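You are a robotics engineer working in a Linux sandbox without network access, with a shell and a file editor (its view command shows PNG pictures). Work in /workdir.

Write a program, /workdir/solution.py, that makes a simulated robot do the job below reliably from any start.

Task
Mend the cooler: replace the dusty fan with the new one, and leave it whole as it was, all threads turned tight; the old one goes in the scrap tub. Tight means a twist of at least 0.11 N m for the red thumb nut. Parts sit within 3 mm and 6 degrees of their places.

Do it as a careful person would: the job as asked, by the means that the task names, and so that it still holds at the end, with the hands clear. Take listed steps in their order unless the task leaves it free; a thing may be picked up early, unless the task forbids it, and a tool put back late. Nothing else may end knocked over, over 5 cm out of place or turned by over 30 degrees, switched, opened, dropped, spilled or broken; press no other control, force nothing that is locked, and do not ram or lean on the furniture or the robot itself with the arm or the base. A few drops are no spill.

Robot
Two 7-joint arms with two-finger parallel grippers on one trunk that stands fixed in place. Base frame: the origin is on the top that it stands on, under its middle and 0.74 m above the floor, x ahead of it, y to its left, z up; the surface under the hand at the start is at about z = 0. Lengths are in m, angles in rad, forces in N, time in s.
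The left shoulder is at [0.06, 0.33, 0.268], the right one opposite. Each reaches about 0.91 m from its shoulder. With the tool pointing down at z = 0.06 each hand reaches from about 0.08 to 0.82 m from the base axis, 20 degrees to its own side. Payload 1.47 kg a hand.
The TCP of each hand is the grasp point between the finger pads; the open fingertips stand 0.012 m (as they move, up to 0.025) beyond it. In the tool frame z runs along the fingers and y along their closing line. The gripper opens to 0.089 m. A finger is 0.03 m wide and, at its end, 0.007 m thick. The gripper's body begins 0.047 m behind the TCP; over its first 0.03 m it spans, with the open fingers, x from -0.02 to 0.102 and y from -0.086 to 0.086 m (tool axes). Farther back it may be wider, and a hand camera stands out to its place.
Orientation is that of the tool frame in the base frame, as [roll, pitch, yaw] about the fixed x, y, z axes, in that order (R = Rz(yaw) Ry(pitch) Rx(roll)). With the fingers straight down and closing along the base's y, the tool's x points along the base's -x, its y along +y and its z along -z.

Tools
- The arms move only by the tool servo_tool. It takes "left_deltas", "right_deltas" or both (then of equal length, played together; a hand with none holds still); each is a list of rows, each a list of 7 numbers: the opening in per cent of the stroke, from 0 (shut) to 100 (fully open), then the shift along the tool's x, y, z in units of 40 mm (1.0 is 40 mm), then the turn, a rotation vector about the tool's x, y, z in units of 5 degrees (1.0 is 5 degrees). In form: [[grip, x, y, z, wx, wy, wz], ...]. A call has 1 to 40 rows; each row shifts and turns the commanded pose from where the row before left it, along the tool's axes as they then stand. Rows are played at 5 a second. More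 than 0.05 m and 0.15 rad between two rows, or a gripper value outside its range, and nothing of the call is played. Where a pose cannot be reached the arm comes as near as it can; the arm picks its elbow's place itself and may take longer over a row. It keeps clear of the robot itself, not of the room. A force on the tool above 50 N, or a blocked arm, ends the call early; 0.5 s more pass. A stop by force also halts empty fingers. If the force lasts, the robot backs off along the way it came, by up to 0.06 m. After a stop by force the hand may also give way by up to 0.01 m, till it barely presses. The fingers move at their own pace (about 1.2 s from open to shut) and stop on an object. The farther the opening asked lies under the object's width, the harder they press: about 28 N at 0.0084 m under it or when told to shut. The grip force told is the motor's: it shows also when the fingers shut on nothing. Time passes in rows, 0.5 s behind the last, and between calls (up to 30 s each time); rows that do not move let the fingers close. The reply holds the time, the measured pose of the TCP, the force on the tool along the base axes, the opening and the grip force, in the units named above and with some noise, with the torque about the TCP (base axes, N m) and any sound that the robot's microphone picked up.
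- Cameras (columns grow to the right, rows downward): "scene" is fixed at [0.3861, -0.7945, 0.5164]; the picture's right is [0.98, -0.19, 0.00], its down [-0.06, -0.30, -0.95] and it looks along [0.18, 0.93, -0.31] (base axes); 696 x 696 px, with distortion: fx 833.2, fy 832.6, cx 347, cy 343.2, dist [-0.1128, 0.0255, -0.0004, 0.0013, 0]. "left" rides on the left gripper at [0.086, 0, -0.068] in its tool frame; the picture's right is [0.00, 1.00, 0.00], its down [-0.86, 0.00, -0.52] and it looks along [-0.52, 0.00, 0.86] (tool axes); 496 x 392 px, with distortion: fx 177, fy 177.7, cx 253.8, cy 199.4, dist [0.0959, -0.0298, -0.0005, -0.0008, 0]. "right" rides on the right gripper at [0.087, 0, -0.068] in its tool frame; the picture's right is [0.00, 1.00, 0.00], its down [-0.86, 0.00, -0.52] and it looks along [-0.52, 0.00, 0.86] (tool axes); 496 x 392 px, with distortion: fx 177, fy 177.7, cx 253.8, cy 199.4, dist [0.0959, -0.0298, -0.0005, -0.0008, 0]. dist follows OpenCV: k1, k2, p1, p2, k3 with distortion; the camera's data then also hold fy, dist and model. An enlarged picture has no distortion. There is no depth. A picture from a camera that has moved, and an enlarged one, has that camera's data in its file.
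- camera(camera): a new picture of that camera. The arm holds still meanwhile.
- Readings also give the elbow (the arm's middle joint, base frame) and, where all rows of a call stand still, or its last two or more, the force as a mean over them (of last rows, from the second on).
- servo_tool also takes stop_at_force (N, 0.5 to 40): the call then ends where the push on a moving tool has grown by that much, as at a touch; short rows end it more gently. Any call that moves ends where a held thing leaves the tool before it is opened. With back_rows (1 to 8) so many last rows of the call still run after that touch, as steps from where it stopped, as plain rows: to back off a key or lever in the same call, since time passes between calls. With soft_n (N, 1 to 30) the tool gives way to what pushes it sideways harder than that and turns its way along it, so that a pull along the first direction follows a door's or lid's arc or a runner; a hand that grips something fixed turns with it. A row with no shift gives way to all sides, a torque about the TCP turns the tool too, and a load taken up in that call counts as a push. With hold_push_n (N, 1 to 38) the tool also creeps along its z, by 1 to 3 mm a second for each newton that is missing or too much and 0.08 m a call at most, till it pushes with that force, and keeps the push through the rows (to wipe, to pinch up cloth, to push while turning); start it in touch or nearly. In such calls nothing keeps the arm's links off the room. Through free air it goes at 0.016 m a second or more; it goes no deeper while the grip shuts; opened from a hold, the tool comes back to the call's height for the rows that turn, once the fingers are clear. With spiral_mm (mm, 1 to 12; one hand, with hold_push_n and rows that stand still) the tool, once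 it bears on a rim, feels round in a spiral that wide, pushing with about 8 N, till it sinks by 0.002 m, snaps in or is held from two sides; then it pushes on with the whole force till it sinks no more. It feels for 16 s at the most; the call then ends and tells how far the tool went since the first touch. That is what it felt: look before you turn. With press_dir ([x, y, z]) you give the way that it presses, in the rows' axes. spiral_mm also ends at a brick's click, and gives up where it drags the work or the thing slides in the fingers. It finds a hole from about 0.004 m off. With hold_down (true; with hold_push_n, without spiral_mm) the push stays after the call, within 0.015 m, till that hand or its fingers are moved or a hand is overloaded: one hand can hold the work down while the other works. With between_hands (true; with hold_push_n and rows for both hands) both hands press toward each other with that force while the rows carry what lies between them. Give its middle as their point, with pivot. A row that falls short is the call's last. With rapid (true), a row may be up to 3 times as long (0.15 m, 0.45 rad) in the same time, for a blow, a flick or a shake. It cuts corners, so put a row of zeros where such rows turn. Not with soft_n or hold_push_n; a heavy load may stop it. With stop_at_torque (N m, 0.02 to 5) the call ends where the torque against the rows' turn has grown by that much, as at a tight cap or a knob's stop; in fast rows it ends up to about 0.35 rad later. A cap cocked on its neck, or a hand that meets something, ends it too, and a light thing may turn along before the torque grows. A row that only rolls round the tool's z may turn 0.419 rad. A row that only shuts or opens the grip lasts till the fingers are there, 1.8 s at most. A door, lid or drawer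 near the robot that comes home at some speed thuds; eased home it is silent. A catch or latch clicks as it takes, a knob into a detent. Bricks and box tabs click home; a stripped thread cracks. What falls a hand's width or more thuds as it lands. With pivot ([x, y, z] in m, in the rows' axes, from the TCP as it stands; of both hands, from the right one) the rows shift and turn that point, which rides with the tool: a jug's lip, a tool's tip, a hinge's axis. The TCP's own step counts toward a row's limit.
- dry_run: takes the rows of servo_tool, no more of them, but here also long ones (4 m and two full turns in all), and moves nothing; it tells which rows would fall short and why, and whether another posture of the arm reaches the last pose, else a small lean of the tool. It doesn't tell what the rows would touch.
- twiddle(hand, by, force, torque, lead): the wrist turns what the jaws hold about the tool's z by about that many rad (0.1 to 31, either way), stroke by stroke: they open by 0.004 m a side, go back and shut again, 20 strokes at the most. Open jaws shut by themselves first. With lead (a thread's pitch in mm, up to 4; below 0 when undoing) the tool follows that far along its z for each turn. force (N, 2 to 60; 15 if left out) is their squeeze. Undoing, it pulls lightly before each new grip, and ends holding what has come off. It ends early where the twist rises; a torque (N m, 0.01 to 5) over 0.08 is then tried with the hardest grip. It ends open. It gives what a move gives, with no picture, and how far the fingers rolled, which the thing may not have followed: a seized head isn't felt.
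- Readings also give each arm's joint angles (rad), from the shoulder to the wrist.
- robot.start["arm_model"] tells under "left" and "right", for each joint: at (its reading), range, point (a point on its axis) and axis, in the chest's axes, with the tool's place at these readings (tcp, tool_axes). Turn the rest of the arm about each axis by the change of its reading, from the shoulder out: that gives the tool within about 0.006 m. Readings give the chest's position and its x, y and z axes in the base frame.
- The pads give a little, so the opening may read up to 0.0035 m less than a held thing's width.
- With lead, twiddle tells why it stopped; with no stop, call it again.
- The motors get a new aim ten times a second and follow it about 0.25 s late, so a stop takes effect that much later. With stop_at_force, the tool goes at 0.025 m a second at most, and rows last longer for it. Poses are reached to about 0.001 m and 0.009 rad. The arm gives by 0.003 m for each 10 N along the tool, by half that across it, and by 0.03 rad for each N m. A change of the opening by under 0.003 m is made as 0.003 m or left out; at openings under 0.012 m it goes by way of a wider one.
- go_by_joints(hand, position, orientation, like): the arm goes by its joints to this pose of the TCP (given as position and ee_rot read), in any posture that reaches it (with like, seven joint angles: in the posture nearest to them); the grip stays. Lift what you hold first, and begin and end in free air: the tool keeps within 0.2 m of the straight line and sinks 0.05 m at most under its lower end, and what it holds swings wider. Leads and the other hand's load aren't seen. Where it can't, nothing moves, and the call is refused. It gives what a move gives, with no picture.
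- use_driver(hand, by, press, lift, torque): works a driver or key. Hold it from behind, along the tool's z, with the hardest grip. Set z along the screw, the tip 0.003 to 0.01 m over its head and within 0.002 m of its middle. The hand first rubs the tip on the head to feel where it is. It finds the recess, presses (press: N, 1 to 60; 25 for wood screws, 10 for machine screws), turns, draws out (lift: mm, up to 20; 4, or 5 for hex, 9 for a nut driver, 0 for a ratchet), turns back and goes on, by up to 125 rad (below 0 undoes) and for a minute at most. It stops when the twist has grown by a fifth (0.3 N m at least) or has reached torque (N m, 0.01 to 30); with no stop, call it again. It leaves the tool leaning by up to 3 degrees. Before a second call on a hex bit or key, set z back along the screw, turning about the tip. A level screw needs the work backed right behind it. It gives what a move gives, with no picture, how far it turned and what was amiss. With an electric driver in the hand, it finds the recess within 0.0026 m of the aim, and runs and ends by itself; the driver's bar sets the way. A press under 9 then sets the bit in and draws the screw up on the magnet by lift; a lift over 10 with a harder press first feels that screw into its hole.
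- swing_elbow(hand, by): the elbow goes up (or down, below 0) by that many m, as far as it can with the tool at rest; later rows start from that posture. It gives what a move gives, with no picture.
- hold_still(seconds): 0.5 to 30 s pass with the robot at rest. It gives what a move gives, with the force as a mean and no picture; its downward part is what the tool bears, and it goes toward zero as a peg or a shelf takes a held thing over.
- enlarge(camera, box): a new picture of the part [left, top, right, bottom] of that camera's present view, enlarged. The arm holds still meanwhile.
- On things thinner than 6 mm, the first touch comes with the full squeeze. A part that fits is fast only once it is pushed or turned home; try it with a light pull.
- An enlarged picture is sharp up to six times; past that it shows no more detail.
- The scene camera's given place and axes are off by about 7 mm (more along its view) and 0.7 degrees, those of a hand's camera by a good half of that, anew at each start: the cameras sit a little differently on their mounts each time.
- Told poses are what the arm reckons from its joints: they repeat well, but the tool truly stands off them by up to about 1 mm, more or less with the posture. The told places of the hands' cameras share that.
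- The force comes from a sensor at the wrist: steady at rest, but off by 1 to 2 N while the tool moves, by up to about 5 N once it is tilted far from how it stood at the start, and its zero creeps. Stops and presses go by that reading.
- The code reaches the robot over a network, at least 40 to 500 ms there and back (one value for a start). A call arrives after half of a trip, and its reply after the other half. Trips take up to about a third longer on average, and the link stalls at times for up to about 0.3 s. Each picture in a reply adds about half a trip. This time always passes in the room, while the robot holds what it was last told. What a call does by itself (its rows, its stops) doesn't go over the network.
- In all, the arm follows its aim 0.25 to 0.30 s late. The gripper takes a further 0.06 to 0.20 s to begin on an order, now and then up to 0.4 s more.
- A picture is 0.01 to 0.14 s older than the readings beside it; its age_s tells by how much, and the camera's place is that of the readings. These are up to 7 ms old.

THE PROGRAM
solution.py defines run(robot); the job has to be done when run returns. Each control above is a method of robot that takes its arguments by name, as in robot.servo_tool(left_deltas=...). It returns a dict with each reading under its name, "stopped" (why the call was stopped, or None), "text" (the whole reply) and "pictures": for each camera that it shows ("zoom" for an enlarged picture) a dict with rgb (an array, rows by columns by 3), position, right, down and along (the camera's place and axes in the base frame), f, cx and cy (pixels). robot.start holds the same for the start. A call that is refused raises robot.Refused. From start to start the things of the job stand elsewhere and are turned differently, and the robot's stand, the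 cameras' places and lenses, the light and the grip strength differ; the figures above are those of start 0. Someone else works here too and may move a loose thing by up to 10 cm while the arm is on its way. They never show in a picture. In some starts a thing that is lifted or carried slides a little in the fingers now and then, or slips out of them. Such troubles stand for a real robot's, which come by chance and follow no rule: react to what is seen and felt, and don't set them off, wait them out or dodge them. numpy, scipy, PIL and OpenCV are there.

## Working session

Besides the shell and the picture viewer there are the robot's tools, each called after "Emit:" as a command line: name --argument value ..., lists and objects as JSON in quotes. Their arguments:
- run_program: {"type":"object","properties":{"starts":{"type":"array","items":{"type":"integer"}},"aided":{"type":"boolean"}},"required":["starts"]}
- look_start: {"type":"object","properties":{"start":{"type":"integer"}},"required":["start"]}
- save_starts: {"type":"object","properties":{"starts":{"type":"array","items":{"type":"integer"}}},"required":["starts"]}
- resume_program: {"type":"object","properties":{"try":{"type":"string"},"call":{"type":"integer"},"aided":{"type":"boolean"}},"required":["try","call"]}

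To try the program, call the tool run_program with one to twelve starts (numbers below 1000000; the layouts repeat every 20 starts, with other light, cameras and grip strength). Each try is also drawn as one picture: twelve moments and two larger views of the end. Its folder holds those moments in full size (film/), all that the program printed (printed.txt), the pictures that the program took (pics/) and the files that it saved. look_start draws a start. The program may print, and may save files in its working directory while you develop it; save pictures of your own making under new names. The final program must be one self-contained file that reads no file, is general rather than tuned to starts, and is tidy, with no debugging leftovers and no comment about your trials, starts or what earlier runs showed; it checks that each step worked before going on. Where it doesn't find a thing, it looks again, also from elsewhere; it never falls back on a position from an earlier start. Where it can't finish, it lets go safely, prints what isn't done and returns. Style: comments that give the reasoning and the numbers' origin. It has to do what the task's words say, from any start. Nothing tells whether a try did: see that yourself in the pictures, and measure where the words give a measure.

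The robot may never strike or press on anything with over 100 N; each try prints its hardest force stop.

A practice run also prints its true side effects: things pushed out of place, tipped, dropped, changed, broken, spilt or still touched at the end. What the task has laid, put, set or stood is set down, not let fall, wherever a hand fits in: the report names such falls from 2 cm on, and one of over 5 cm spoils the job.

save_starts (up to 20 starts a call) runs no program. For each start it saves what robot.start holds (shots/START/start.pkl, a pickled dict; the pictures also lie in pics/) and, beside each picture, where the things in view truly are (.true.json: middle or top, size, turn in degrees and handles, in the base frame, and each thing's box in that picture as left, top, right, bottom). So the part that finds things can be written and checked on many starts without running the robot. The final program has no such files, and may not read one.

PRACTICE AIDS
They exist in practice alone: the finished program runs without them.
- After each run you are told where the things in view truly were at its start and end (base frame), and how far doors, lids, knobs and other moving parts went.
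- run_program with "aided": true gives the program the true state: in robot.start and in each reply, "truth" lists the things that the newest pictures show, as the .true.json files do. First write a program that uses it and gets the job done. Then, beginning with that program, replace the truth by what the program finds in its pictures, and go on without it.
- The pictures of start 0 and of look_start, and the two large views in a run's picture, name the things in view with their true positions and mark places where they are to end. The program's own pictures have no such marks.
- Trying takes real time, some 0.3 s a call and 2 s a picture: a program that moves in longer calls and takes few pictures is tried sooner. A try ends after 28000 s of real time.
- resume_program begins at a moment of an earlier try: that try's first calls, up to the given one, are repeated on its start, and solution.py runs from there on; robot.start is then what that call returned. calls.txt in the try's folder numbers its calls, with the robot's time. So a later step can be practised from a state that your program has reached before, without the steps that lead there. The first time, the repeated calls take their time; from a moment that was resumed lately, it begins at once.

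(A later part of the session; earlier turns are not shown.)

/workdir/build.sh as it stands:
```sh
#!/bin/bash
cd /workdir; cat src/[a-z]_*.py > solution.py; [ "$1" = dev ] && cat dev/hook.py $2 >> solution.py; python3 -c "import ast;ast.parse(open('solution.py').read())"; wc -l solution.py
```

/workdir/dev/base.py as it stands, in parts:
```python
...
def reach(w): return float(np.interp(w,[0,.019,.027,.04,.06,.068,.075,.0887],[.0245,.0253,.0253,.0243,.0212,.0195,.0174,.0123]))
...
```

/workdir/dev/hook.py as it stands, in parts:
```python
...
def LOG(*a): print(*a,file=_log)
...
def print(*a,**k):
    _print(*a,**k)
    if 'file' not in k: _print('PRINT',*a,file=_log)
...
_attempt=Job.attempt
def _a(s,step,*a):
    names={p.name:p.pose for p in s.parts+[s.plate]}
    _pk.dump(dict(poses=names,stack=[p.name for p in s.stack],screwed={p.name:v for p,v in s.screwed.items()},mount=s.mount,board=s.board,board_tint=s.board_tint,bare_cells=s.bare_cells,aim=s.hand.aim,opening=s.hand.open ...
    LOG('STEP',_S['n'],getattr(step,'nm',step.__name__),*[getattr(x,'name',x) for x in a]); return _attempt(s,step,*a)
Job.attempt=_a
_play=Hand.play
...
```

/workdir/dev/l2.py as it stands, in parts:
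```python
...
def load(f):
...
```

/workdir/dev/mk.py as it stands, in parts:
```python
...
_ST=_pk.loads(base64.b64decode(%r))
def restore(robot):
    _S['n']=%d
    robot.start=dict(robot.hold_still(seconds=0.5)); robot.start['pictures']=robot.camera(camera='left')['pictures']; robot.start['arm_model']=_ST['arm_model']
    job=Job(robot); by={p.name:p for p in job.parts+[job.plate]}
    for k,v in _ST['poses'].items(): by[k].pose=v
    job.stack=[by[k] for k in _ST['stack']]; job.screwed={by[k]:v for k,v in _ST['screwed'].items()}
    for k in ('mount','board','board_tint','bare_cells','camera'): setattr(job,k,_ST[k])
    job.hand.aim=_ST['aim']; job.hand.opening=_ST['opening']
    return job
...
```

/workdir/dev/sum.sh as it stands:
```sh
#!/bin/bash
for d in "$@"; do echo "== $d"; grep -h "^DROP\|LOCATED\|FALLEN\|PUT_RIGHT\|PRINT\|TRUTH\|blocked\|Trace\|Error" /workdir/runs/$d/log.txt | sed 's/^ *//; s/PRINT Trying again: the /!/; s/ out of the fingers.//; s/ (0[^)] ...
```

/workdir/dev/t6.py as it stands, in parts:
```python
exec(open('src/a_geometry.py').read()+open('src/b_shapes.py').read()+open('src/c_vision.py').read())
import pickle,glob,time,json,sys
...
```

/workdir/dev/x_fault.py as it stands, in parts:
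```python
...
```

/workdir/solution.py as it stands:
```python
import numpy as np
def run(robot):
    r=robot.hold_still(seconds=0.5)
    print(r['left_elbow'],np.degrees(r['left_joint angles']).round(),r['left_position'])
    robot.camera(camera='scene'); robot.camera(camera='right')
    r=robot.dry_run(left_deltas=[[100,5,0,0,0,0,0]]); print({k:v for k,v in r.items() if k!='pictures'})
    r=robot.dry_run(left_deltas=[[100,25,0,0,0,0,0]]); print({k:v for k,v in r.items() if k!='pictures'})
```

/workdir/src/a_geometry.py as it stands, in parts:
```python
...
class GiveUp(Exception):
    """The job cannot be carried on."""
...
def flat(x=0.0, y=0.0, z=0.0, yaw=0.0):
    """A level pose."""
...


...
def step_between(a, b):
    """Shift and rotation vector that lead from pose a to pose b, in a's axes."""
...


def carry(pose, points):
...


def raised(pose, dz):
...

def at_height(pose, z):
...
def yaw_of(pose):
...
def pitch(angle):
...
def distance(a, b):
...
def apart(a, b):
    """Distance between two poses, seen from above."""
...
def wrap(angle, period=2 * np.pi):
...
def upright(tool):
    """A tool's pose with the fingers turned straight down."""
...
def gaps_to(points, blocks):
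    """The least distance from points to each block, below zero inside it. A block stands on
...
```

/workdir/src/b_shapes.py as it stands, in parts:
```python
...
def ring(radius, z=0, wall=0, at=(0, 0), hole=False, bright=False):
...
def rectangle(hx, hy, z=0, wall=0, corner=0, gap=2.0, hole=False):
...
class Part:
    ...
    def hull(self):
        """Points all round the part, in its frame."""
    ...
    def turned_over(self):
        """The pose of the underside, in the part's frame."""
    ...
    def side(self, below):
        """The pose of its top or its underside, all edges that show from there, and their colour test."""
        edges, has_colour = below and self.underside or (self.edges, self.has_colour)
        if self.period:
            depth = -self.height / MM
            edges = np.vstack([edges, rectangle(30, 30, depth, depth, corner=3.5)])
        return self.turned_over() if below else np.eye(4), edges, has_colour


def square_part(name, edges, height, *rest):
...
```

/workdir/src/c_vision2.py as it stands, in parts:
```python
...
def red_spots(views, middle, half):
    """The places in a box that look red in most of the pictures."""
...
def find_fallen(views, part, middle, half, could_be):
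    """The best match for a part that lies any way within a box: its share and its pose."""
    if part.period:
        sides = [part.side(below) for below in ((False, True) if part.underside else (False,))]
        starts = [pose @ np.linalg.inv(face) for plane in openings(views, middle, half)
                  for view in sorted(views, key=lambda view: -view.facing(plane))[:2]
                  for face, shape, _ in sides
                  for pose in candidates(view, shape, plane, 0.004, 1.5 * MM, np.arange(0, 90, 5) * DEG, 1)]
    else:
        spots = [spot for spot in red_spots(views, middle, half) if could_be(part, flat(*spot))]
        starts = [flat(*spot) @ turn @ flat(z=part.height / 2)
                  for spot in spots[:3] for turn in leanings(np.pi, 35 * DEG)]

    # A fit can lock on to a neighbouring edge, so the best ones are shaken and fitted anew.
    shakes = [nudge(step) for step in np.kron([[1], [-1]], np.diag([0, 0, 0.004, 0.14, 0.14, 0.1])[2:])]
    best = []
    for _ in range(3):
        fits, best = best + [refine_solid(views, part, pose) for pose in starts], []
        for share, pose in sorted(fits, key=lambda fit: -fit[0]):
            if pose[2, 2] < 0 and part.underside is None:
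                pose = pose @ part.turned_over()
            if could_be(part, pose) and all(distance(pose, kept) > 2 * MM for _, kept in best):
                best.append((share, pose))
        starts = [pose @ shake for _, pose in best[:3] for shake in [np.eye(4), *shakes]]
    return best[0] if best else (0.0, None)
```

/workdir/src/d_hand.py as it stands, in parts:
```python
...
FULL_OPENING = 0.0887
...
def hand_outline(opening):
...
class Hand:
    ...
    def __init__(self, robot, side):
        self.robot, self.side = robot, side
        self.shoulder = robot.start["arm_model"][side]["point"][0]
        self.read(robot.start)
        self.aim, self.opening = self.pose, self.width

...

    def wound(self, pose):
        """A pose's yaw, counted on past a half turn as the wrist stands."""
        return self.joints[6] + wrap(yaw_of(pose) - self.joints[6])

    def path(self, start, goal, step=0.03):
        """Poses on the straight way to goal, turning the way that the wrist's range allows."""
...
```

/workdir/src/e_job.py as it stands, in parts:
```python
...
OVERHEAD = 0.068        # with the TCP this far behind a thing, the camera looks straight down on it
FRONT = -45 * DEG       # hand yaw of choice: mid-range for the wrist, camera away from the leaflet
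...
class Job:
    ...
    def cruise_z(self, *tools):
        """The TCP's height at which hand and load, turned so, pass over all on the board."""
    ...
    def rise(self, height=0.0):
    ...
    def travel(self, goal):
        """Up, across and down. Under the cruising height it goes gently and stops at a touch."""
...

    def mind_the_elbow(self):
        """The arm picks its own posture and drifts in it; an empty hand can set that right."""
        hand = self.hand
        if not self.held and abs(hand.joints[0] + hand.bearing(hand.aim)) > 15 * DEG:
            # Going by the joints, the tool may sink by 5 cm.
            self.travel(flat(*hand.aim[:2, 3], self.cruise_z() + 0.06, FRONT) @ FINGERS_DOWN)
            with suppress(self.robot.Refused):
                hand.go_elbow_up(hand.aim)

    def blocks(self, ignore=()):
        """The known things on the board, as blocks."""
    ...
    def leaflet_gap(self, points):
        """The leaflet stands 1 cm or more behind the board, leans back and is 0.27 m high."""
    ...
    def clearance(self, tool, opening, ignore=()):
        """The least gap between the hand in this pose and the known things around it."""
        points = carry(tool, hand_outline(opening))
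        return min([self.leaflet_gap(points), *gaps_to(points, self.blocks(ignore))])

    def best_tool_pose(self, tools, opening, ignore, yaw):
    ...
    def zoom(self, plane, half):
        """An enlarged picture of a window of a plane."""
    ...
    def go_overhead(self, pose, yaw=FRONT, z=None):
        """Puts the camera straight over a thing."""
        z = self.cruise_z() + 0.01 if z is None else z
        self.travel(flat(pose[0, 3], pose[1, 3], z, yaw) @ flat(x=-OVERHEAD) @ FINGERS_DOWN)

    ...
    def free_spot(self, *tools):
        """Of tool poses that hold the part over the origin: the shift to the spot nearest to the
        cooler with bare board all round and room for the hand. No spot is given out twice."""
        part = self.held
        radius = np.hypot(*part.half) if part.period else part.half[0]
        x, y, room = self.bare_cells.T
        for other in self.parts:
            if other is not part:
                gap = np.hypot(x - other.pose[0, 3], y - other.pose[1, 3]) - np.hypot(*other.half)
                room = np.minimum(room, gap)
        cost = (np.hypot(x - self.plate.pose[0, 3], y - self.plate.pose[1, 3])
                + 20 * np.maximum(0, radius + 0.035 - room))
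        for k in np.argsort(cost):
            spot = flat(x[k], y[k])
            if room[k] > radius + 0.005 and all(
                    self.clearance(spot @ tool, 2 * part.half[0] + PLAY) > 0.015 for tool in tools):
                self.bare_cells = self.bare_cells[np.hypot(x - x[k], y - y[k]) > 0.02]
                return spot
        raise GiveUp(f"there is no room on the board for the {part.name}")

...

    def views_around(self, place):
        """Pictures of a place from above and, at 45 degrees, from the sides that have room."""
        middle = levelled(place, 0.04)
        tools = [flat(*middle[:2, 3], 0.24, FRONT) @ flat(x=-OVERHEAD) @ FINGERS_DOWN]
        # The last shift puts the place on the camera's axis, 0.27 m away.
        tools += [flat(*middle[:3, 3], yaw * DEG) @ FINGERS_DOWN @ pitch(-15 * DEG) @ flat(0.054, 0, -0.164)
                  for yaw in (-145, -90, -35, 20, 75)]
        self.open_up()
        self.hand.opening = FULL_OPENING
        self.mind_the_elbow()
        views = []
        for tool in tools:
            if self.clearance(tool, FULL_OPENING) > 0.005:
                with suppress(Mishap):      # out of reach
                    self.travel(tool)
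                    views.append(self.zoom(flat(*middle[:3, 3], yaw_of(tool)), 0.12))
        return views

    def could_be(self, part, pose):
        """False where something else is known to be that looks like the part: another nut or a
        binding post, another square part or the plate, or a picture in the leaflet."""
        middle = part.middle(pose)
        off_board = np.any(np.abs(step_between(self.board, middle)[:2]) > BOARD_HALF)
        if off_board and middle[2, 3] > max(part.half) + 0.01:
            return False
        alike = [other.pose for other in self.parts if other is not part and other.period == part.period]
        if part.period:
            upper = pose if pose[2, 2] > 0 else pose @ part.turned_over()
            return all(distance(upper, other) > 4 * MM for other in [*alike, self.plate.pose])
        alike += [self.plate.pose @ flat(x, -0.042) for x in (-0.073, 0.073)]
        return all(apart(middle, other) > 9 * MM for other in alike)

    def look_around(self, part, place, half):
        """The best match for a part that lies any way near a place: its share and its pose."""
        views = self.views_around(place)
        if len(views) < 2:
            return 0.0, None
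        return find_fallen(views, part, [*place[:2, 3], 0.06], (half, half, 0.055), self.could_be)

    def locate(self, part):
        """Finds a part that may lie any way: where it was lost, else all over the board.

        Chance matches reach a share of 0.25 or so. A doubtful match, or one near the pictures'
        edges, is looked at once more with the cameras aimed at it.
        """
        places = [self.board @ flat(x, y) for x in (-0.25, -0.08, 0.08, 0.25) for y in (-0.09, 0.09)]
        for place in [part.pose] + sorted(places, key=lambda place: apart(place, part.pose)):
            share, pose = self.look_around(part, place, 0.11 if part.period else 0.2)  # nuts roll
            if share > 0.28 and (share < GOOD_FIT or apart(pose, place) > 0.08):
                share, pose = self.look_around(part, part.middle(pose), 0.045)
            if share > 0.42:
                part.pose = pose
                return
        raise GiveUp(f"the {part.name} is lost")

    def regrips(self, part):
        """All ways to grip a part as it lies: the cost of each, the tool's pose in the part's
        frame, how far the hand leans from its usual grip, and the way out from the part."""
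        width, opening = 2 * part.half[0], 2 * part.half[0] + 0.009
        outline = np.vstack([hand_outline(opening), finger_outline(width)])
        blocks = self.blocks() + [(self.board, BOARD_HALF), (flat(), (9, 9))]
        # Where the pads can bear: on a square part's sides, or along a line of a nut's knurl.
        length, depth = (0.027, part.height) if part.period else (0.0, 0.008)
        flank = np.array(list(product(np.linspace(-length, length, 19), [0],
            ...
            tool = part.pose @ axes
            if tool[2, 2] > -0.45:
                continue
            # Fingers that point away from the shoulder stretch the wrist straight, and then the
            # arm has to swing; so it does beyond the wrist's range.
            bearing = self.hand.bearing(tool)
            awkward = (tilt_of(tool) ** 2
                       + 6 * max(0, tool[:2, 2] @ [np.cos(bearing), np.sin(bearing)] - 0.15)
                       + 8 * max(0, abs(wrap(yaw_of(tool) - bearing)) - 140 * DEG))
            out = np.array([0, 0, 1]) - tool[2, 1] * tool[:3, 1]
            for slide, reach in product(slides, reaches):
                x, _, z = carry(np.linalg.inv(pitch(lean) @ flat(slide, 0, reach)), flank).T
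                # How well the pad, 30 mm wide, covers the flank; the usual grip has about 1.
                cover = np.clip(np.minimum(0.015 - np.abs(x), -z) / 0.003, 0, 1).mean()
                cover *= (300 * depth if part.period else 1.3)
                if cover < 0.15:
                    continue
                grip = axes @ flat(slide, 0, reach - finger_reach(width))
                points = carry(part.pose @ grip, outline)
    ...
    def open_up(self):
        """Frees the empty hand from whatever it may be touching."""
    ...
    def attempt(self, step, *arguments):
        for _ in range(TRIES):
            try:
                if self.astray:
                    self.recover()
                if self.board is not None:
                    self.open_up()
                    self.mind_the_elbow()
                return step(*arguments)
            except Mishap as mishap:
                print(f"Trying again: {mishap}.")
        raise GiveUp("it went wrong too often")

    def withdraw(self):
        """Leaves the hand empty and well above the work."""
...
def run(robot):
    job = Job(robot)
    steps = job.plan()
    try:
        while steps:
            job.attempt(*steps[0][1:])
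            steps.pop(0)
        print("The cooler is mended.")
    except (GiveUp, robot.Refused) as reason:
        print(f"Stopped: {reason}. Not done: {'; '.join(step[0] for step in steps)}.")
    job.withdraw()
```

```bash
cd /workdir; cat > /tmp/e.py <<'E'
import sys; sys.path.insert(0,'dev'); from ed import *
sub('src/b_shapes.py',('''        if self.period:
            depth = -self.height / MM
            edges = np.vstack([edges, rectangle(30, 30, depth, depth, corner=3.5)])
        return self.turned_over() if below else np.eye(4), edges, has_colour
''','''        depth = -self.height / MM
        near_wall = (rectangle(30, 30, depth, depth, corner=3.5) if self.period
                     else ring(9.55, -4.7 if below else -0.7, -7))
        return self.turned_over() if below else np.eye(4), np.vstack([edges, near_wall]), has_colour
'''))
sub('src/d_hand.py',('''    def wound(self, pose):''','''    def spare_reach(self, tool):
        """How much farther the arm could stretch. By the arm's model its wrist joint is 0.247 m
        behind the TCP and 0.076 m to the side, and at most 0.645 m from the shoulder."""
        x, y, z = carry(tool, np.array([0, 0, -0.247])) - self.shoulder
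        return 0.645 - np.hypot(np.hypot(x, y) - 0.076, z)

    def off_the_shoulder(self, pose):
        """A pose moved out to 0.29 m from the shoulder's axis, if it is nearer. From about
        0.245 m on, a raised hand folds the elbow back against the wall behind the table."""
        out = pose[:2, 3] - self.shoulder[:2]
        return flat(*out * max(0.0, 0.29 / np.linalg.norm(out) - 1)) @ pose

    def wound(self, pose):'''),
('''        self.shoulder = robot.start["arm_model"][side]["point"][0]
''','''        self.shoulder = np.add(robot.start["chest position"], robot.start["arm_model"][side]["point"][0])
'''))
sub('src/e_job.py',
('''            self.travel(flat(*hand.aim[:2, 3], self.cruise_z() + 0.06, FRONT) @ FINGERS_DOWN)
''','''            self.go_to_look(flat(*hand.aim[:2, 3], self.cruise_z() + 0.06, FRONT) @ FINGERS_DOWN)
'''),
('''    def mind_the_elbow(self):''','''    def go_to_look(self, tool):
        """Travels to a pose that need not be met exactly."""
        self.travel(self.hand.off_the_shoulder(tool))

    def mind_the_elbow(self):'''),
('''        self.travel(flat(pose[0, 3], pose[1, 3], z, yaw) @ flat(x=-OVERHEAD) @ FINGERS_DOWN)''',
'''        self.go_to_look(flat(pose[0, 3], pose[1, 3], z, yaw) @ flat(x=-OVERHEAD) @ FINGERS_DOWN)'''),
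('''        """The least gap between the hand in this pose and the known things around it."""
        points = carry(tool, hand_outline(opening))
        return min([self.leaflet_gap(points), *gaps_to(points, self.blocks(ignore))])
''','''        """The least gap between the hand in this pose and the known things or the end of its reach."""
        points = carry(tool, hand_outline(opening))
        return min([self.leaflet_gap(points), self.hand.spare_reach(tool),
                    *gaps_to(points, self.blocks(ignore))])
'''),
('''        cost = (np.hypot(x - self.plate.pose[0, 3], y - self.plate.pose[1, 3])
                + 20 * np.maximum(0, radius + 0.035 - room))
''','''        cost = (np.hypot(x - self.plate.pose[0, 3], y - self.plate.pose[1, 3])
                + 20 * np.maximum(0, radius + 0.035 - room)
                + 2 * np.maximum(0, 0.34 - np.hypot(x - self.hand.shoulder[0], y - self.hand.shoulder[1])))
        if not part.period:     # a nut that falls can roll: keep it away from the table's edge
            cost -= 0.5 * np.c_[x, y] @ self.board[:2, 1]
'''),
('''        self.open_up()
        self.rise(0.25)
''','''        self.open_up()
        self.go_to_look(at_height(upright(hand.aim), 0.22))
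'''),
('''                       + 8 * max(0, abs(wrap(yaw_of(tool) - bearing)) - 140 * DEG))
''','''                       + 8 * max(0, abs(wrap(yaw_of(tool) - bearing)) - 140 * DEG)
                       + 300 * max(0, 0.01 - self.hand.spare_reach(raised(tool, 0.1))))
'''))
cut('src/e_job.py','    def views_around(self, place):','    def could_be(','''    def views_around(self, place, half):
        """Pictures of a place from above and from the sides that have room, if possible at 45 degrees."""
        self.open_up()
        self.hand.opening = FULL_OPENING
        self.mind_the_elbow()
        views = []
        for yaw, lean in [(-45, 31)] + [(yaw, -15) for yaw in (-145, -90, -35, 20, 75)]:
            middle = flat(*place, yaw * DEG)
            # The last shift puts the place on the camera's axis, 0.27 m away.
            tools = [middle @ FINGERS_DOWN @ pitch(angle * DEG) @ flat(0.054, 0, -0.164)
                     for angle in (lean, 0, 15)]
            tools = [tool for tool in map(self.hand.off_the_shoulder, tools)
                     if self.clearance(tool, FULL_OPENING) > 0.01]
            if tools:
                with suppress(Mishap):      # the other pictures will do
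                    self.travel(tools[0])
                    views.append(self.zoom(middle, half))
        return views

''')
cut('src/e_job.py','    def look_around(self, part, place, half):','    def regrips(','''    def locate(self, part):
        """Finds a part that may lie any way: where it was lost, else all over the board.

        Chance matches reach a share of about 0.25. Whatever does better is looked at again in
        closer pictures, in which a true match has 0.5 to 0.95.
        """
        places = [self.board @ flat(x, y) for x in (-0.25, -0.08, 0.08, 0.25) for y in (-0.09, 0.09)]
        for place in [part.pose] + sorted(places, key=lambda place: apart(place, part.pose)):
            views = self.views_around([*place[:2, 3], 0.04], 0.12)
            half = 0.11 if part.period else 0.2     # nuts roll far
            share, pose = find_fallen(views, part, [*place[:2, 3], 0.06], (half, half, 0.055), self.could_be)
            if share > 0.28:
                middle = part.middle(pose)[:3, 3]
                views = self.views_around(middle, part.half[0] + 0.045)
                share, pose = find_fallen(views, part, middle, (0.04,) * 3, self.could_be)
            if share > 0.42:
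                part.pose = pose
                return
        raise GiveUp(f"the {part.name} is lost")

''')
sub('src/c_vision2.py',('''    if part.period:
        sides = [part.side(below)''','''    if len(views) < 2:
        return 0.0, None
    if part.period:
        sides = [part.side(below)'''))
sub('dev/mk.py',("robot.start['arm_model']=_ST['arm_model']","robot.start['arm_model']=_ST['arm_model']; robot.start.setdefault('chest position',[0,0,0.2681])"))
E
python3 /tmp/e.py; python3 -c "
import pickle;d=pickle.load(open('/workdir/shots/3/start.pkl','rb'));print([k for k in d],d['chest position'])"; python3 dev/l3.py '/workdir/runs/032_start5/fallen[0-4]*' '/workdir/runs/031_start1/fallen*' '/workdir/runs/031_start3/fallen*'
```

```text
['stopped', 'text', 'time_s', 'left_position', 'left_ee_rot', 'left_contact_force', 'left_moment', 'left_gripper_width', 'left_gripper_force', 'left_joint angles', 'left_elbow', 'right_position', 'right_ee_rot', 'right_contact_force', 'right_moment', 'right_gripper_width', 'right_gripper_force', 'right_joint angles', 'right_elbow', 'chest position', 'chest axes', 'pictures', 'arm_model'] [0.0001, 0.0002, 0.2681]
start5:135 nut 3 0.63 e2.0 t87/90 2s  | start5:157 nut 3 0.65 e1.6 t92/90 2s  | start5:181 nut 6 0.55 e1.0 t92/90 4s  | start5:194 nut 6 0.53 e1.3 t93/90 4s  | start5:224 nut 6 0.67 e0.4 t2/0 4s  | start5:236 nut 6 0.65 e0.6 t2/0 4s  | start5:259 nut 6 0.77 e0.9 t177/180 4s  | start5:282 nut 6 0.73 e1.1 t179/180 4s  | start5:303 nut 5 0.71 e0.8 t178/180 3s  | start5:315 nut 5 0.72 e0.6 t178/180 3s  | start5:343 nut 6 0.62 e0.5 t93/90 4s  | start5:371 nut 6 0.70 e1.2 t1/0 4s  | start5:383 nut 6 0.70 e1.0 t1/0 4s  | start1:62 nut 4 0.56 e1.3 t80/90 3s BAD | start3:67 nut 6 0.87 e0.6 t0/0 4s  | start3:79 nut 5 0.66 e0.8 t88/90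 3s  | start3:108 nut 6 0.93 e0.3 t0/0 4s  | 
```

```bash
cd /workdir; cat > /tmp/e.py <<'E'
import sys; sys.path.insert(0,'dev'); from ed import *
sub('src/e_job.py',('''        for yaw, lean in [(-45, 31)] + [(yaw, -15) for yaw in (-145, -90, -35, 20, 75)]:
''','''        for yaw, lean in [(-45, 15)] + [(yaw, -15) for yaw in (-145, -90, -35, 20, 75)]:
'''))
E
python3 /tmp/e.py; ./build.sh dev dev/x_fault.py
```

```text
1773 solution.py
```

Emit:
run_program --starts '[9,10,11,12,13,14]' --aided true

```text
start 9: the program ran to its end; ended at 1205 s after 386 calls; force stops 0; side effects: load fan old was dropped, not set down; picture: runs/034_start9/film.png
truly, at the start (base frame, m): dummy load middle [0.479, 0.32, 0.053], turned 38.0 degrees; new fan middle [0.479, 0.142, 0.021], turned 129.0 degrees; blue dust filter middle [0.477, 0.322, 0.082], turned 38.0 degrees; white finger guard middle [0.477, 0.322, 0.09], turned 38.0 degrees; red thumb nut middle [0.473, 0.287, 0.1], turned 38.0 degrees; red thumb nut middle [0.481, 0.357, 0.1], turned 38.0 degrees; dusty fan middle [0.477, 0.322, 0.066], turned 38.0 degrees; scrap tub top [0.713, 0.428, 0.012], turned 44.0 degrees; cooler leaflet middle [0.317, 0.527, 0.133], turned 44.0 degrees; cooler project board middle [0.552, 0.3, 0.004], turned 44.0 degrees; scrap tub middle [0.713, 0.428, 0.022], turned 44.0 degrees
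truly, at the end (base frame, m): dummy load middle [0.479, 0.32, 0.053], turned 39.0 degrees; new fan middle [0.477, 0.322, 0.065], turned 129.0 degrees; blue dust filter middle [0.477, 0.322, 0.082], turned 39.0 degrees; white finger guard middle [0.477, 0.322, 0.09], turned 39.0 degrees; red thumb nut middle [0.473, 0.287, 0.1], turned 87.0 degrees; red thumb nut middle [0.481, 0.357, 0.1], turned 96.0 degrees; dusty fan middle [0.714, 0.429, 0.025], turned 43.0 degrees; scrap tub top [0.713, 0.428, 0.012], turned 44.0 degrees; cooler leaflet middle [0.317, 0.527, 0.133], turned 44.0 degrees; cooler project board middle [0.552, 0.3, 0.004], turned 44.0 degrees; scrap tub middle [0.713, 0.428, 0.022], turned 44.0 degrees
Trying again: the first thumb nut slipped out of the fingers.
Trying again: the dusty fan slipped out of the fingers.
The cooler is mended.
sim time 1205.4 calls 386 cpu 76

start 10: the program ran to its end; ended at 1361 s after 382 calls; force stops 0; side effects: none; picture: runs/034_start10/film.png
truly, at the start (base frame, m): dummy load middle [0.504, 0.337, 0.053], turned 52.0 degrees; new fan middle [0.364, 0.272, 0.021], turned -66.0 degrees; blue dust filter middle [0.502, 0.339, 0.082], turned 52.0 degrees; white finger guard middle [0.502, 0.339, 0.09], turned 52.0 degrees; red thumb nut middle [0.506, 0.304, 0.1], turned 52.0 degrees; red thumb nut middle [0.498, 0.374, 0.1], turned 52.0 degrees; dusty fan middle [0.502, 0.339, 0.066], turned 52.0 degrees; scrap tub top [0.685, 0.394, 0.012], turned 45.0 degrees; cooler leaflet middle [0.325, 0.496, 0.133], turned 46.0 degrees; cooler project board middle [0.525, 0.264, 0.004], turned 45.0 degrees
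truly, at the end (base frame, m): dummy load middle [0.501, 0.337, 0.053], turned 52.0 degrees; new fan middle [0.498, 0.339, 0.065], turned -38.0 degrees; blue dust filter middle [0.498, 0.339, 0.082], turned -38.0 degrees; white finger guard middle [0.499, 0.339, 0.09], turned 52.0 degrees; red thumb nut middle [0.503, 0.303, 0.1], turned 148.0 degrees; red thumb nut middle [0.494, 0.374, 0.1], turned -110.0 degrees; dusty fan middle [0.699, 0.385, 0.025], turned 44.0 degrees; scrap tub top [0.686, 0.393, 0.012], turned 45.0 degrees; cooler leaflet middle [0.325, 0.496, 0.133], turned 46.0 degrees; cooler project board middle [0.525, 0.264, 0.004], turned 45.0 degrees; scrap tub middle [0.686, 0.393, 0.022], turned 45.0 degrees
Trying again: the dust filter slipped out of the fingers.
Trying again: the dusty fan slipped out of the fingers.
Trying again: the first thumb nut slipped out of the fingers.
The cooler is mended.
sim time 1360.7 calls 382 cpu 115

start 11: the program ran to its end; ended at 1237 s after 393 calls; force stops 0; side effects: none; picture: runs/034_start11/film.png
truly, at the start (base frame, m): dummy load middle [0.52, 0.35, 0.053], turned 46.0 degrees; new fan middle [0.397, 0.13, 0.021], turned -117.0 degrees; blue dust filter middle [0.518, 0.352, 0.082], turned 46.0 degrees; white finger guard middle [0.518, 0.352, 0.09], turned 46.0 degrees; red thumb nut middle [0.519, 0.317, 0.1], turned 46.0 degrees; red thumb nut middle [0.517, 0.387, 0.1], turned 46.0 degrees; dusty fan middle [0.518, 0.352, 0.066], turned 46.0 degrees; scrap tub top [0.597, 0.216, 0.012], turned 127.0 degrees; cooler leaflet middle [0.334, 0.513, 0.133], turned 44.0 degrees; cooler project board middle [0.575, 0.322, 0.004], turned 46.0 degrees; yellow banana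 plug middle [0.14, 0.02, 0.007], turned 45.0 degrees; scrap tub middle [0.597, 0.216, 0.022], turned 127.0 degrees; red banana plug middle [0.091, 0.027, 0.007], turned 45.0 degrees; blue banana plug middle [0.079, 0.072, 0.007], turned 45.0 degrees
truly, at the end (base frame, m): dummy load middle [0.519, 0.35, 0.053], turned 46.0 degrees; new fan middle [0.517, 0.351, 0.065], turned -134.0 degrees; blue dust filter middle [0.517, 0.352, 0.082], turned 46.0 degrees; white finger guard middle [0.517, 0.352, 0.09], turned 46.0 degrees; red thumb nut middle [0.518, 0.316, 0.1], turned -135.0 degrees; red thumb nut middle [0.516, 0.387, 0.1], turned -30.0 degrees; dusty fan middle [0.597, 0.216, 0.025], turned 127.0 degrees; scrap tub top [0.597, 0.216, 0.012], turned 127.0 degrees; cooler leaflet middle [0.334, 0.513, 0.133], turned 44.0 degrees; cooler project board middle [0.575, 0.322, 0.004], turned 46.0 degrees; scrap tub middle [0.597, 0.216, 0.022], turned 127.0 degrees
Trying again: the finger guard slipped out of the fingers.
Trying again: the first thumb nut slipped out of the fingers.
Trying again: the second thumb nut slipped out of the fingers.
The cooler is mended.
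sim time 1237.3 calls 393 cpu 85

start 12: the program ran to its end; ended at 1560 s after 537 calls; force stops 0; side effects: none; picture: runs/034_start12/film.png
truly, at the start (base frame, m): dummy load middle [0.489, 0.286, 0.053], turned 27.0 degrees; new fan middle [0.459, 0.097, 0.021], turned -107.0 degrees; blue dust filter middle [0.487, 0.288, 0.082], turned 27.0 degrees; white finger guard middle [0.487, 0.288, 0.09], turned 27.0 degrees; red thumb nut middle [0.476, 0.255, 0.1], turned 27.0 degrees; red thumb nut middle [0.499, 0.322, 0.1], turned 27.0 degrees; dusty fan middle [0.487, 0.288, 0.066], turned 27.0 degrees; scrap tub top [0.687, 0.427, 0.012], turned 45.0 degrees; cooler leaflet middle [0.293, 0.52, 0.133], turned 46.0 degrees; cooler project board middle [0.529, 0.295, 0.004], turned 45.0 degrees; yellow banana plug middle [0.14, 0.02, 0.007], turned 45.0 degrees
truly, at the end (base frame, m): dummy load middle [0.487, 0.287, 0.053], turned 26.0 degrees; new fan middle [0.486, 0.289, 0.065], turned -64.0 degrees; blue dust filter middle [0.486, 0.289, 0.082], turned 26.0 degrees; white finger guard middle [0.486, 0.289, 0.09], turned 26.0 degrees; red thumb nut middle [0.475, 0.256, 0.1], turned 70.0 degrees; red thumb nut middle [0.497, 0.323, 0.1], turned 70.0 degrees; dusty fan middle [0.687, 0.427, 0.025], turned 45.0 degrees; scrap tub top [0.687, 0.427, 0.012], turned 45.0 degrees; cooler project board middle [0.529, 0.295, 0.004], turned 45.0 degrees; cooler leaflet middle [0.293, 0.52, 0.133], turned 46.0 degrees; scrap tub middle [0.687, 0.427, 0.022], turned 45.0 degrees
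Trying again: the first thumb nut slipped out of the fingers.
Trying again: the first thumb nut slipped out of the fingers.
Trying again: the finger guard slipped out of the fingers.
The cooler is mended.
sim time 1559.6 calls 537 cpu 159

start 13: the program ran to its end; ended at 1564 s after 502 calls; force stops 0; side effects: none; picture: runs/034_start13/film.png
truly, at the start (base frame, m): dummy load middle [0.539, 0.183, 0.053], turned 53.0 degrees; new fan middle [0.417, 0.248, 0.021], turned -67.0 degrees; blue dust filter middle [0.537, 0.185, 0.082], turned 53.0 degrees; white finger guard middle [0.537, 0.185, 0.09], turned 53.0 degrees; red thumb nut middle [0.541, 0.15, 0.1], turned 53.0 degrees; red thumb nut middle [0.532, 0.22, 0.1], turned 53.0 degrees; dusty fan middle [0.537, 0.185, 0.066], turned 53.0 degrees; scrap tub top [0.527, 0.418, 0.012], turned -71.0 degrees; cooler leaflet middle [0.374, 0.552, 0.133], turned 43.0 degrees; scrap tub middle [0.527, 0.418, 0.022], turned -71.0 degrees; cooler project board middle [0.514, 0.27, 0.004], turned 43.0 degrees
truly, at the end (base frame, m): dummy load middle [0.539, 0.183, 0.053], turned 52.0 degrees; new fan middle [0.537, 0.185, 0.065], turned -38.0 degrees; blue dust filter middle [0.537, 0.185, 0.082], turned -38.0 degrees; white finger guard middle [0.537, 0.185, 0.09], turned 52.0 degrees; red thumb nut middle [0.541, 0.15, 0.1], turned 93.0 degrees; red thumb nut middle [0.532, 0.22, 0.1], turned -159.0 degrees; dusty fan middle [0.527, 0.417, 0.025], turned 108.0 degrees; scrap tub top [0.527, 0.418, 0.012], turned -71.0 degrees; cooler project board middle [0.514, 0.27, 0.004], turned 43.0 degrees; scrap tub middle [0.527, 0.418, 0.022], turned -71.0 degrees; cooler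 leaflet middle [0.374, 0.552, 0.133], turned 43.0 degrees
Trying again: the second thumb nut slipped out of the fingers.
Trying again: the second thumb nut slipped out of the fingers.
Trying again: the dust filter slipped out of the fingers.
The cooler is mended.
sim time 1564.2 calls 502 cpu 132

start 14: the program ran to its end; ended at 1202 s after 386 calls; force stops 0; side effects: load fan old was dropped, not set down; picture: runs/034_start14/film.png
truly, at the start (base frame, m): dummy load middle [0.509, 0.309, 0.053], turned 33.0 degrees; new fan middle [0.422, 0.155, 0.021], turned 129.0 degrees; blue dust filter middle [0.507, 0.311, 0.082], turned 33.0 degrees; white finger guard middle [0.507, 0.311, 0.09], turned 33.0 degrees; red thumb nut middle [0.5, 0.277, 0.1], turned 33.0 degrees; red thumb nut middle [0.514, 0.346, 0.1], turned 33.0 degrees; dusty fan middle [0.507, 0.311, 0.066], turned 33.0 degrees; scrap tub top [0.713, 0.449, 0.012], turned 45.0 degrees; cooler leaflet middle [0.327, 0.505, 0.133], turned 44.0 degrees; cooler project board middle [0.554, 0.319, 0.004], turned 45.0 degrees; yellow banana plug middle [0.14, 0.02, 0.007], turned 45.0 degrees; red banana plug middle [0.091, 0.027, 0.007], turned 45.0 degrees; blue banana plug middle [0.079, 0.072, 0.007], turned 45.0 degrees
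truly, at the end (base frame, m): dummy load middle [0.508, 0.31, 0.053], turned 33.0 degrees; new fan middle [0.507, 0.312, 0.065], turned 123.0 degrees; blue dust filter middle [0.507, 0.313, 0.082], turned 33.0 degrees; white finger guard middle [0.507, 0.312, 0.09], turned 33.0 degrees; red thumb nut middle [0.499, 0.278, 0.1], turned 101.0 degrees; red thumb nut middle [0.514, 0.347, 0.1], turned 85.0 degrees; dusty fan middle [0.722, 0.456, 0.025], turned 138.0 degrees; scrap tub top [0.713, 0.449, 0.012], turned 45.0 degrees; cooler leaflet middle [0.327, 0.505, 0.133], turned 44.0 degrees; cooler project board middle [0.554, 0.319, 0.004], turned 45.0 degrees; scrap tub middle [0.713, 0.449, 0.022], turned 45.0 degrees
Trying again: the second thumb nut slipped out of the fingers.
Trying again: the dusty fan slipped out of the fingers.
Trying again: the dusty fan slipped out of the fingers.
The cooler is mended.
sim time 1201.7 calls 386 cpu 98
```

```bash
cd /workdir; dev/sum.sh 034_start{9,10,11,12,13,14} | sed 's/ yaw [-0-9.]*//g; s/ERR //g'; grep -c "go_by" runs/034_*/log.txt | tr '\n' ' '
```

```text
== 034_start9

DROP first thumb nut 0.074 | 
!first thumb nut slipped | F 6 0.71 | F 6 0.67 | L up -0.92 [0.8 0.3 0.4] tilt 158 | PR | F 6 0.56 | F 6 0.70 | L up 0.02 [ 0.2 0.1 -0.7] tilt 90 | PR | F 6 0.94 | F 6 0.89 | L up 1.00 [0.7 0.5 0. ] tilt 0 | 
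DROP dusty fan 0.259 | 
!dusty fan slipped | F 6 0.84 | F 6 0.86 | L up 1.00 [ 0.1 0.1 -1.4] tilt 0 | PRINT The cooler is mended. | 
== 034_start10

DROP dust filter 0.064 | 
!dust filter slipped | F 6 0.73 | F 6 0.83 | L up 0.85 [ 0.6 -0.2 -0.9] tilt 32 | PR | F 6 0.76 | F 6 0.87 | L up 1.00 [-0. -0.9 -0.9] tilt 0 | 
DROP dusty fan 0.177 | 
!dusty fan slipped | F 6 0.64 | F 6 0.70 | L up 1.00 [ 0.8 -0.7 -0.3] tilt 180 | 
DROP first thumb nut 0.035 | 
!first thumb nut slipped | F 6 0.71 | F 6 0.91 | L up 1.00 [ 1. 0. -0.] tilt 0 | PRINT The cooler is mended. | 
== 034_start11

!finger guard slipped | F 6 0.81 | F 6 0.88 | L up 1.00 [ 0.1 1.1 -0.4] tilt 0 | 
DROP first thumb nut 0.037 | 
!first thumb nut slipped | F 6 0.70 | F 6 0.90 | L up 1.00 [0.2 0.2 0.2] tilt 0 | 
DROP second thumb nut 0.074 | 
!second thumb nut slipped | F 6 0.68 | F 6 0.88 | L up 1.00 [-0.5 1.4 -0.1] tilt 0 | PR | F 6 0.74 | F 6 0.87 | L up 1.00 [ 0.7 0.5 -0.3] tilt 0 | PRINT The cooler is mended. | 
== 034_start12

DROP first thumb nut 0.134 | 
!first thumb nut slipped | F 6 0.82 | F 6 0.84 | L up 0.72 [-0.1 0.6 0.6] tilt 43 | PR | F 6 0.89 | F 6 0.93 | L up 1.00 [ 0.5 0.3 -0.5] tilt 0 | 
DROP first thumb nut 0.052 | 
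!first thumb nut slipped | F 6 0.85 | F 3 0.70 | L up 1.00 [ 0.6 -0. -3.8] tilt 180 | PR | F 6 0.67 | F 6 0.72 | L up -1.00 [ 0.2 0.4 -0.5] tilt 180 | PR | F 6 0.70 | F 6 0.72 | L up 0.02 [ 0.2 0.6 -0.9] tilt 90 | PR | #227 t620 servo n21 p=[0.3697, 0.2499, 0.2114] r=[-179.8 -12.5 -23.8] F=[-0.1, -0.2, -0.3] Mz=0.01 w=0.0888 g= | F 5 0.93 | F 6 0.93 | L up 1.00 [ 0.7 0.4 -0.3] tilt 0 | 
DROP finger guard 0.020 | 
!finger guard slipped | F 6 0.93 | F 6 0.95 | L up 0.98 [ 0.1 0.3 -0.4] tilt 11 | PR | F 6 0.95 | F 6 0.95 | L up 1.00 [ 0.2 -0.2 -1. ] tilt 0 | PRINT The cooler is mended. | 
== 034_start13

DROP second thumb nut 0.053 | 
!second thumb nut slipped | F 6 0.40 | F 6 0.83 | L up 1.00 [ 0.7 -0.3 -0. ] tilt 0 | PR | F 6 0.93 | F 6 0.93 | L up 1.00 [ 0.4 -0.2 0.3] tilt 0 | 
DROP second thumb nut 0.131 | 
!second thumb nut slipped | F 6 0.84 | F 6 0.73 | L up -1.00 [ 0.1 -0.1 0.7] tilt 180 | PR | F 6 0.52 | F 6 0.77 | L up -0.02 [0.1 0.5 0.9] tilt 90 | PR | F 6 0.93 | F 6 0.94 | L up 1.00 [ 0.5 -0.5 -0.1] tilt 0 | 
DROP dust filter 0.100 | 
!dust filter slipped | F 6 0.82 | F 6 0.76 | L up 0.99 [ 0.6 0.1 -0. ] tilt 6 | PR | F 6 0.89 | F 6 0.94 | L up 1.00 [-0.2 0. -0.4] tilt 0 | PRINT The cooler is mended. | 
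== 034_start14

DROP second thumb nut 0.068 | 
!second thumb nut slipped | F 6 0.74 | F 6 0.74 | L up 0.56 [ 0.6 -0. -0.1] tilt 57 | PR | F 6 0.90 | F 6 0.91 | L up 1.00 [-0.2 0.4 -0.2] tilt 0 | TRUTH second thumb nut | 
DROP dusty fan 0.064 | 
!dusty fan slipped | F 6 0.74 | F 6 0.73 | L up 1.00 [ 0.1 0.7 -0.6] tilt 180 | 
DROP dusty fan 0.247 | 
!dusty fan slipped | F 6 0.74 | F 6 0.77 | L up 1.00 [ 0.3 0.7 -0.4] tilt 180 | PRINT The cooler is mended. | 
runs/034_start10/log.txt:8 runs/034_start11/log.txt:3 runs/034_start12/log.txt:11 runs/034_start13/log.txt:11 runs/034_start14/log.txt:8 runs/034_start9/log.txt:7 
```

```bash
cd /workdir; grep -n "FALLEN\|LOCATED" runs/034_start12/log.txt | sed -n 7,12p | cut -c1-220; ls runs/034_start12/fallen* | xargs -n1 basename | tr '\n' ' '; grep "blocked" runs/034_*/log.txt | cut -c1-250; awk '/FALLEN 6.*share 0.85/{f=1} f' runs/034_start12/log.txt | grep -v "enlarge\|off" | head -16 | cut -c1-200
```

```text
257:    FALLEN 6 (0.3658 0.4340 0.0081 y-0.1 t1.5) share 0.85
267:    FALLEN 3 (0.3655 0.4340 0.0082 y0.1 t0.2) share 0.70
268:   LOCATED first thumb nut (0.3655 0.4340 0.0082 y0.1 t0.2) up 1.00 ERR [ 0.6 -0.  -3.8] yaw 0.0 tilt 180 [([0.365, 0.434, 0.006], 180), ([0.499, 0.322, 0.1], 0)]
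318:    FALLEN 6 (0.5352 0.4614 0.0156 y0.1 t0.6) share 0.67
340:    FALLEN 6 (0.5351 0.4614 0.0075 y-180.0 t0.8) share 0.72
341:   LOCATED first thumb nut (0.5351 0.4614 0.0075 y-180.0 t0.8) up -1.00 ERR [ 0.2  0.4 -0.5] yaw 0.0 tilt 180 [([0.535, 0.461, 0.014], 180), ([0.499, 0.322, 0.1], 0)]
fallen102.pkl fallen125.pkl fallen131.pkl fallen158.pkl fallen172.pkl fallen199.pkl fallen211.pkl fallen237.pkl fallen251.pkl fallen311.pkl fallen323.pkl fallen341.pkl fallen353.pkl fallen47.pkl fallen61.pkl fallen88.pkl runs/034_start12/log.txt:  #227 t620 servo n21  p=[0.3697, 0.2499, 0.2114] r=[-179.8  -12.5  -23.8] F=[-0.1, -0.2, -0.3] Mz=0.01 w=0.0888 g=0.1 J=[ 37 -23 -18  52   5] stopped in row 19 (left hand): the arm was blocked (forearm on something outside);
    FALLEN 6 (0.3658 0.4340 0.0081 y-0.1 t1.5) share 0.85
  #126 t387 servo n20  p=[0.404, 0.3963, 0.1668] r=[-179.9   -0.2  -44.9] F=[0.0, 0.2, 0.0] Mz=-0.01 w=0.0888 g=0.0 J=[  8 -18  -8  52 -50] 
  #128 t390 servo n10  p=[0.366, 0.3397, 0.147] r=[179.9  15.3 -90.1] F=[0.0, 0.3, -0.1] Mz=0.0 w=0.0888 g=0.0 J=[ 16  -9 -23  54 -67] 
  #130 t392 servo n9  p=[0.4432, 0.3803, 0.1466] r=[179.9  15.2 -35.1] F=[-0.1, 0.1, -0.2] Mz=0.0 w=0.0888 g=0.0 J=[  9 -11 -10  63 -32] 
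    FALLEN 3 (0.3655 0.4340 0.0082 y0.1 t0.2) share 0.70
   LOCATED first thumb nut (0.3655 0.4340 0.0082 y0.1 t0.2) up 1.00 ERR [ 0.6 -0.  -3.8] yaw 0.0 tilt 180 [([0.365, 0.434, 0.006], 180), ([0.499, 0.322, 0.1], 0)]
PUT_RIGHT first thumb nut
  #132 t400 servo n5  p=[0.4431, 0.3794, 0.1842] r=[-179.7    0.1  -45.1] F=[-0.3, 0.1, -0.2] Mz=-0.01 w=0.0276 g=0.0 J=[  8 -14  -4  55 -49] 
  #133 t402 go_by n0 {'hand': 'left', 'position': [0.4432159969664096, 0.3798530474013016, 0.18430000000000002], 'orientation': [3.141592653589793, 0.0, np.float64(-0.7853981633974484)], 'like': [np.f
  #134 t403 servo n5  p=[0.3711, 0.423, 0.1374] r=[-180.    -0.3  -59.8] F=[0.3, 0.1, 0.0] Mz=0.0 w=0.0276 g=0.1 J=[ -9  -8  -3  47 -74] 
  #135 t406 servo n7 {'stop_at_force': 6} p=[0.3714, 0.4231, 0.0795] r=[179.9  -0.2 -59.8] F=[0.0, 0.2, -0.1] Mz=0.01 w=0.0276 g=0.1 J=[ -8  -9  -3  34 -75] 
  #136 t409 servo n11 {'stop_at_force': 6} p=[0.3718, 0.4236, 0.0295] r=[179.9  -0.2 -59.8] F=[-0.1, 0.2, -0.1] Mz=-0.01 w=0.0276 g=0.1 J=[ -8  -9   0  23 -77] 
  #137 t411 servo n1  p=[0.3717, 0.4237, 0.0295] r=[179.9  -0.2 -59.8] F=[0.2, 0.1, -0.1] Mz=0.0 w=0.0189 g=22.9 J=[ -8  -9   0  23 -77] 
  #138 t416 servo n21 {'stop_at_force': 10} p=[0.3715, 0.4234, 0.1348] r=[-180.    -0.2  -59.8] F=[-0.2, -0.1, -0.3] Mz=-0.01 w=0.0189 g=23.6 J=[ -8  -8  -4  47 -74] 
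SET_DOWN 
  #139 t416 servo n1  p=[0.371, 0.4233, 0.1463] r=[179.9  -0.2 -59.8] F=[0.1, 0.1, -0.2] Mz=0.0 w=0.0189 g=23.4 J=[ -9  -8  -4  49 -74] 
```

```bash
cd /workdir; cat > /tmp/e.py <<'E'
import sys; sys.path.insert(0,'dev'); from ed import *
cut('src/d_hand.py','    def spare_reach(self, tool):','    def wound(self, pose):','''    def wrist(self, tool):
        """Where the wrist is, counted from the shoulder; by the arm's model 0.247 m behind the TCP."""
        return carry(tool, np.array([0, 0, -0.247])) - self.shoulder

    def spare_reach(self, tool):
        """How much farther the arm could stretch or fold. Its last joint is set off by 0.076 m, and
        the links before it span 0.645. With the wrist 0.25 m from the shoulder's axis, the elbow
        folds back against the wall behind the table."""
        x, y, z = self.wrist(tool)
        return min(0.645 - np.hypot(np.hypot(x, y) - 0.076, z), np.hypot(x, y) - 0.26)

    def off_the_shoulder(self, tool):
        """A pose moved outward, if need be, so that the elbow stays well clear of the wall."""
        out = self.wrist(tool)[:2]
        return flat(*out * max(0.0, 0.31 / np.linalg.norm(out) - 1)) @ tool

''')
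cut('src/e_job.py','    def could_be(self, part, pose):','    def locate(','''    def could_be(self, part, pose):
        """False for a picture in the leaflet, and where a thing is known to be that looks like the
        part: the plate or another square part, a binding post or the other nut."""
        middle = part.middle(pose)
        off_board = np.max(np.abs(step_between(self.board, middle)[:2]) - BOARD_HALF)
        if off_board > 0 and middle[2, 3] > part.half[0] + 0.02:
            return False
        alike = [other.pose for other in self.parts if other is not part and other.period == part.period]
        if part.period:
            upper = pose if pose[2, 2] > 0 else pose @ part.turned_over()
            return all(distance(upper, other) > 4 * MM for other in [*alike, self.plate.pose])
        alike += [self.plate.pose @ flat(x, -0.042) for x in (-0.073, 0.073)]
        # A nut that lies upside down looks much like an upright one whose collar is sunk 4 mm deep.
        sunk = BOARD_Z * (off_board < -0.01) - carry(pose, part.hull())[:, 2].min()
        return sunk < 2.5 * MM and all(apart(middle, other) > 9 * MM for other in alike)

''')
sub('src/c_vision2.py',('''        spots = [spot for spot in red_spots(views, middle, half) if could_be(part, flat(*spot))]
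''','''        spots = [spot for spot in red_spots(views, middle, half)
                 if could_be(part, raised(flat(*spot), part.height))]
'''))
sub('src/e_job.py',('''            except Mishap as mishap:
                print(f"Trying again: {mishap}.")''','''            except (Mishap, self.robot.Refused) as mishap:
                print(f"Trying again: {mishap}.")'''),
('''    except (GiveUp, robot.Refused) as reason:
        print(f"Stopped: {reason}. Not done: {'; '.join(step[0] for step in steps)}.")
    job.withdraw()''','''    except Exception as reason:     # whatever it was, the hand is to be left safe
        print(f"Stopped: {reason}. Not done: {'; '.join(step[0] for step in steps)}.")
    try:
        job.withdraw()
    except (Mishap, robot.Refused) as mishap:
        print(f"The hand is not fully withdrawn: {mishap}.")'''))
sub('dev/hook.py',("def _a(s,step,*a):","def _a(s,step,*a):\n    try: return _a2(s,step,*a)\n    except GiveUp: raise\n    except Exception: LOG(_tb.format_exc()); raise\ndef _a2(s,step,*a):"))
E
python3 /tmp/e.py; sed -i 's/_S\[.drops.\]<3/_S["drops"]<4/' dev/x_fault.py; ./build.sh dev dev/x_fault.py
```

```text
1787 solution.py
```

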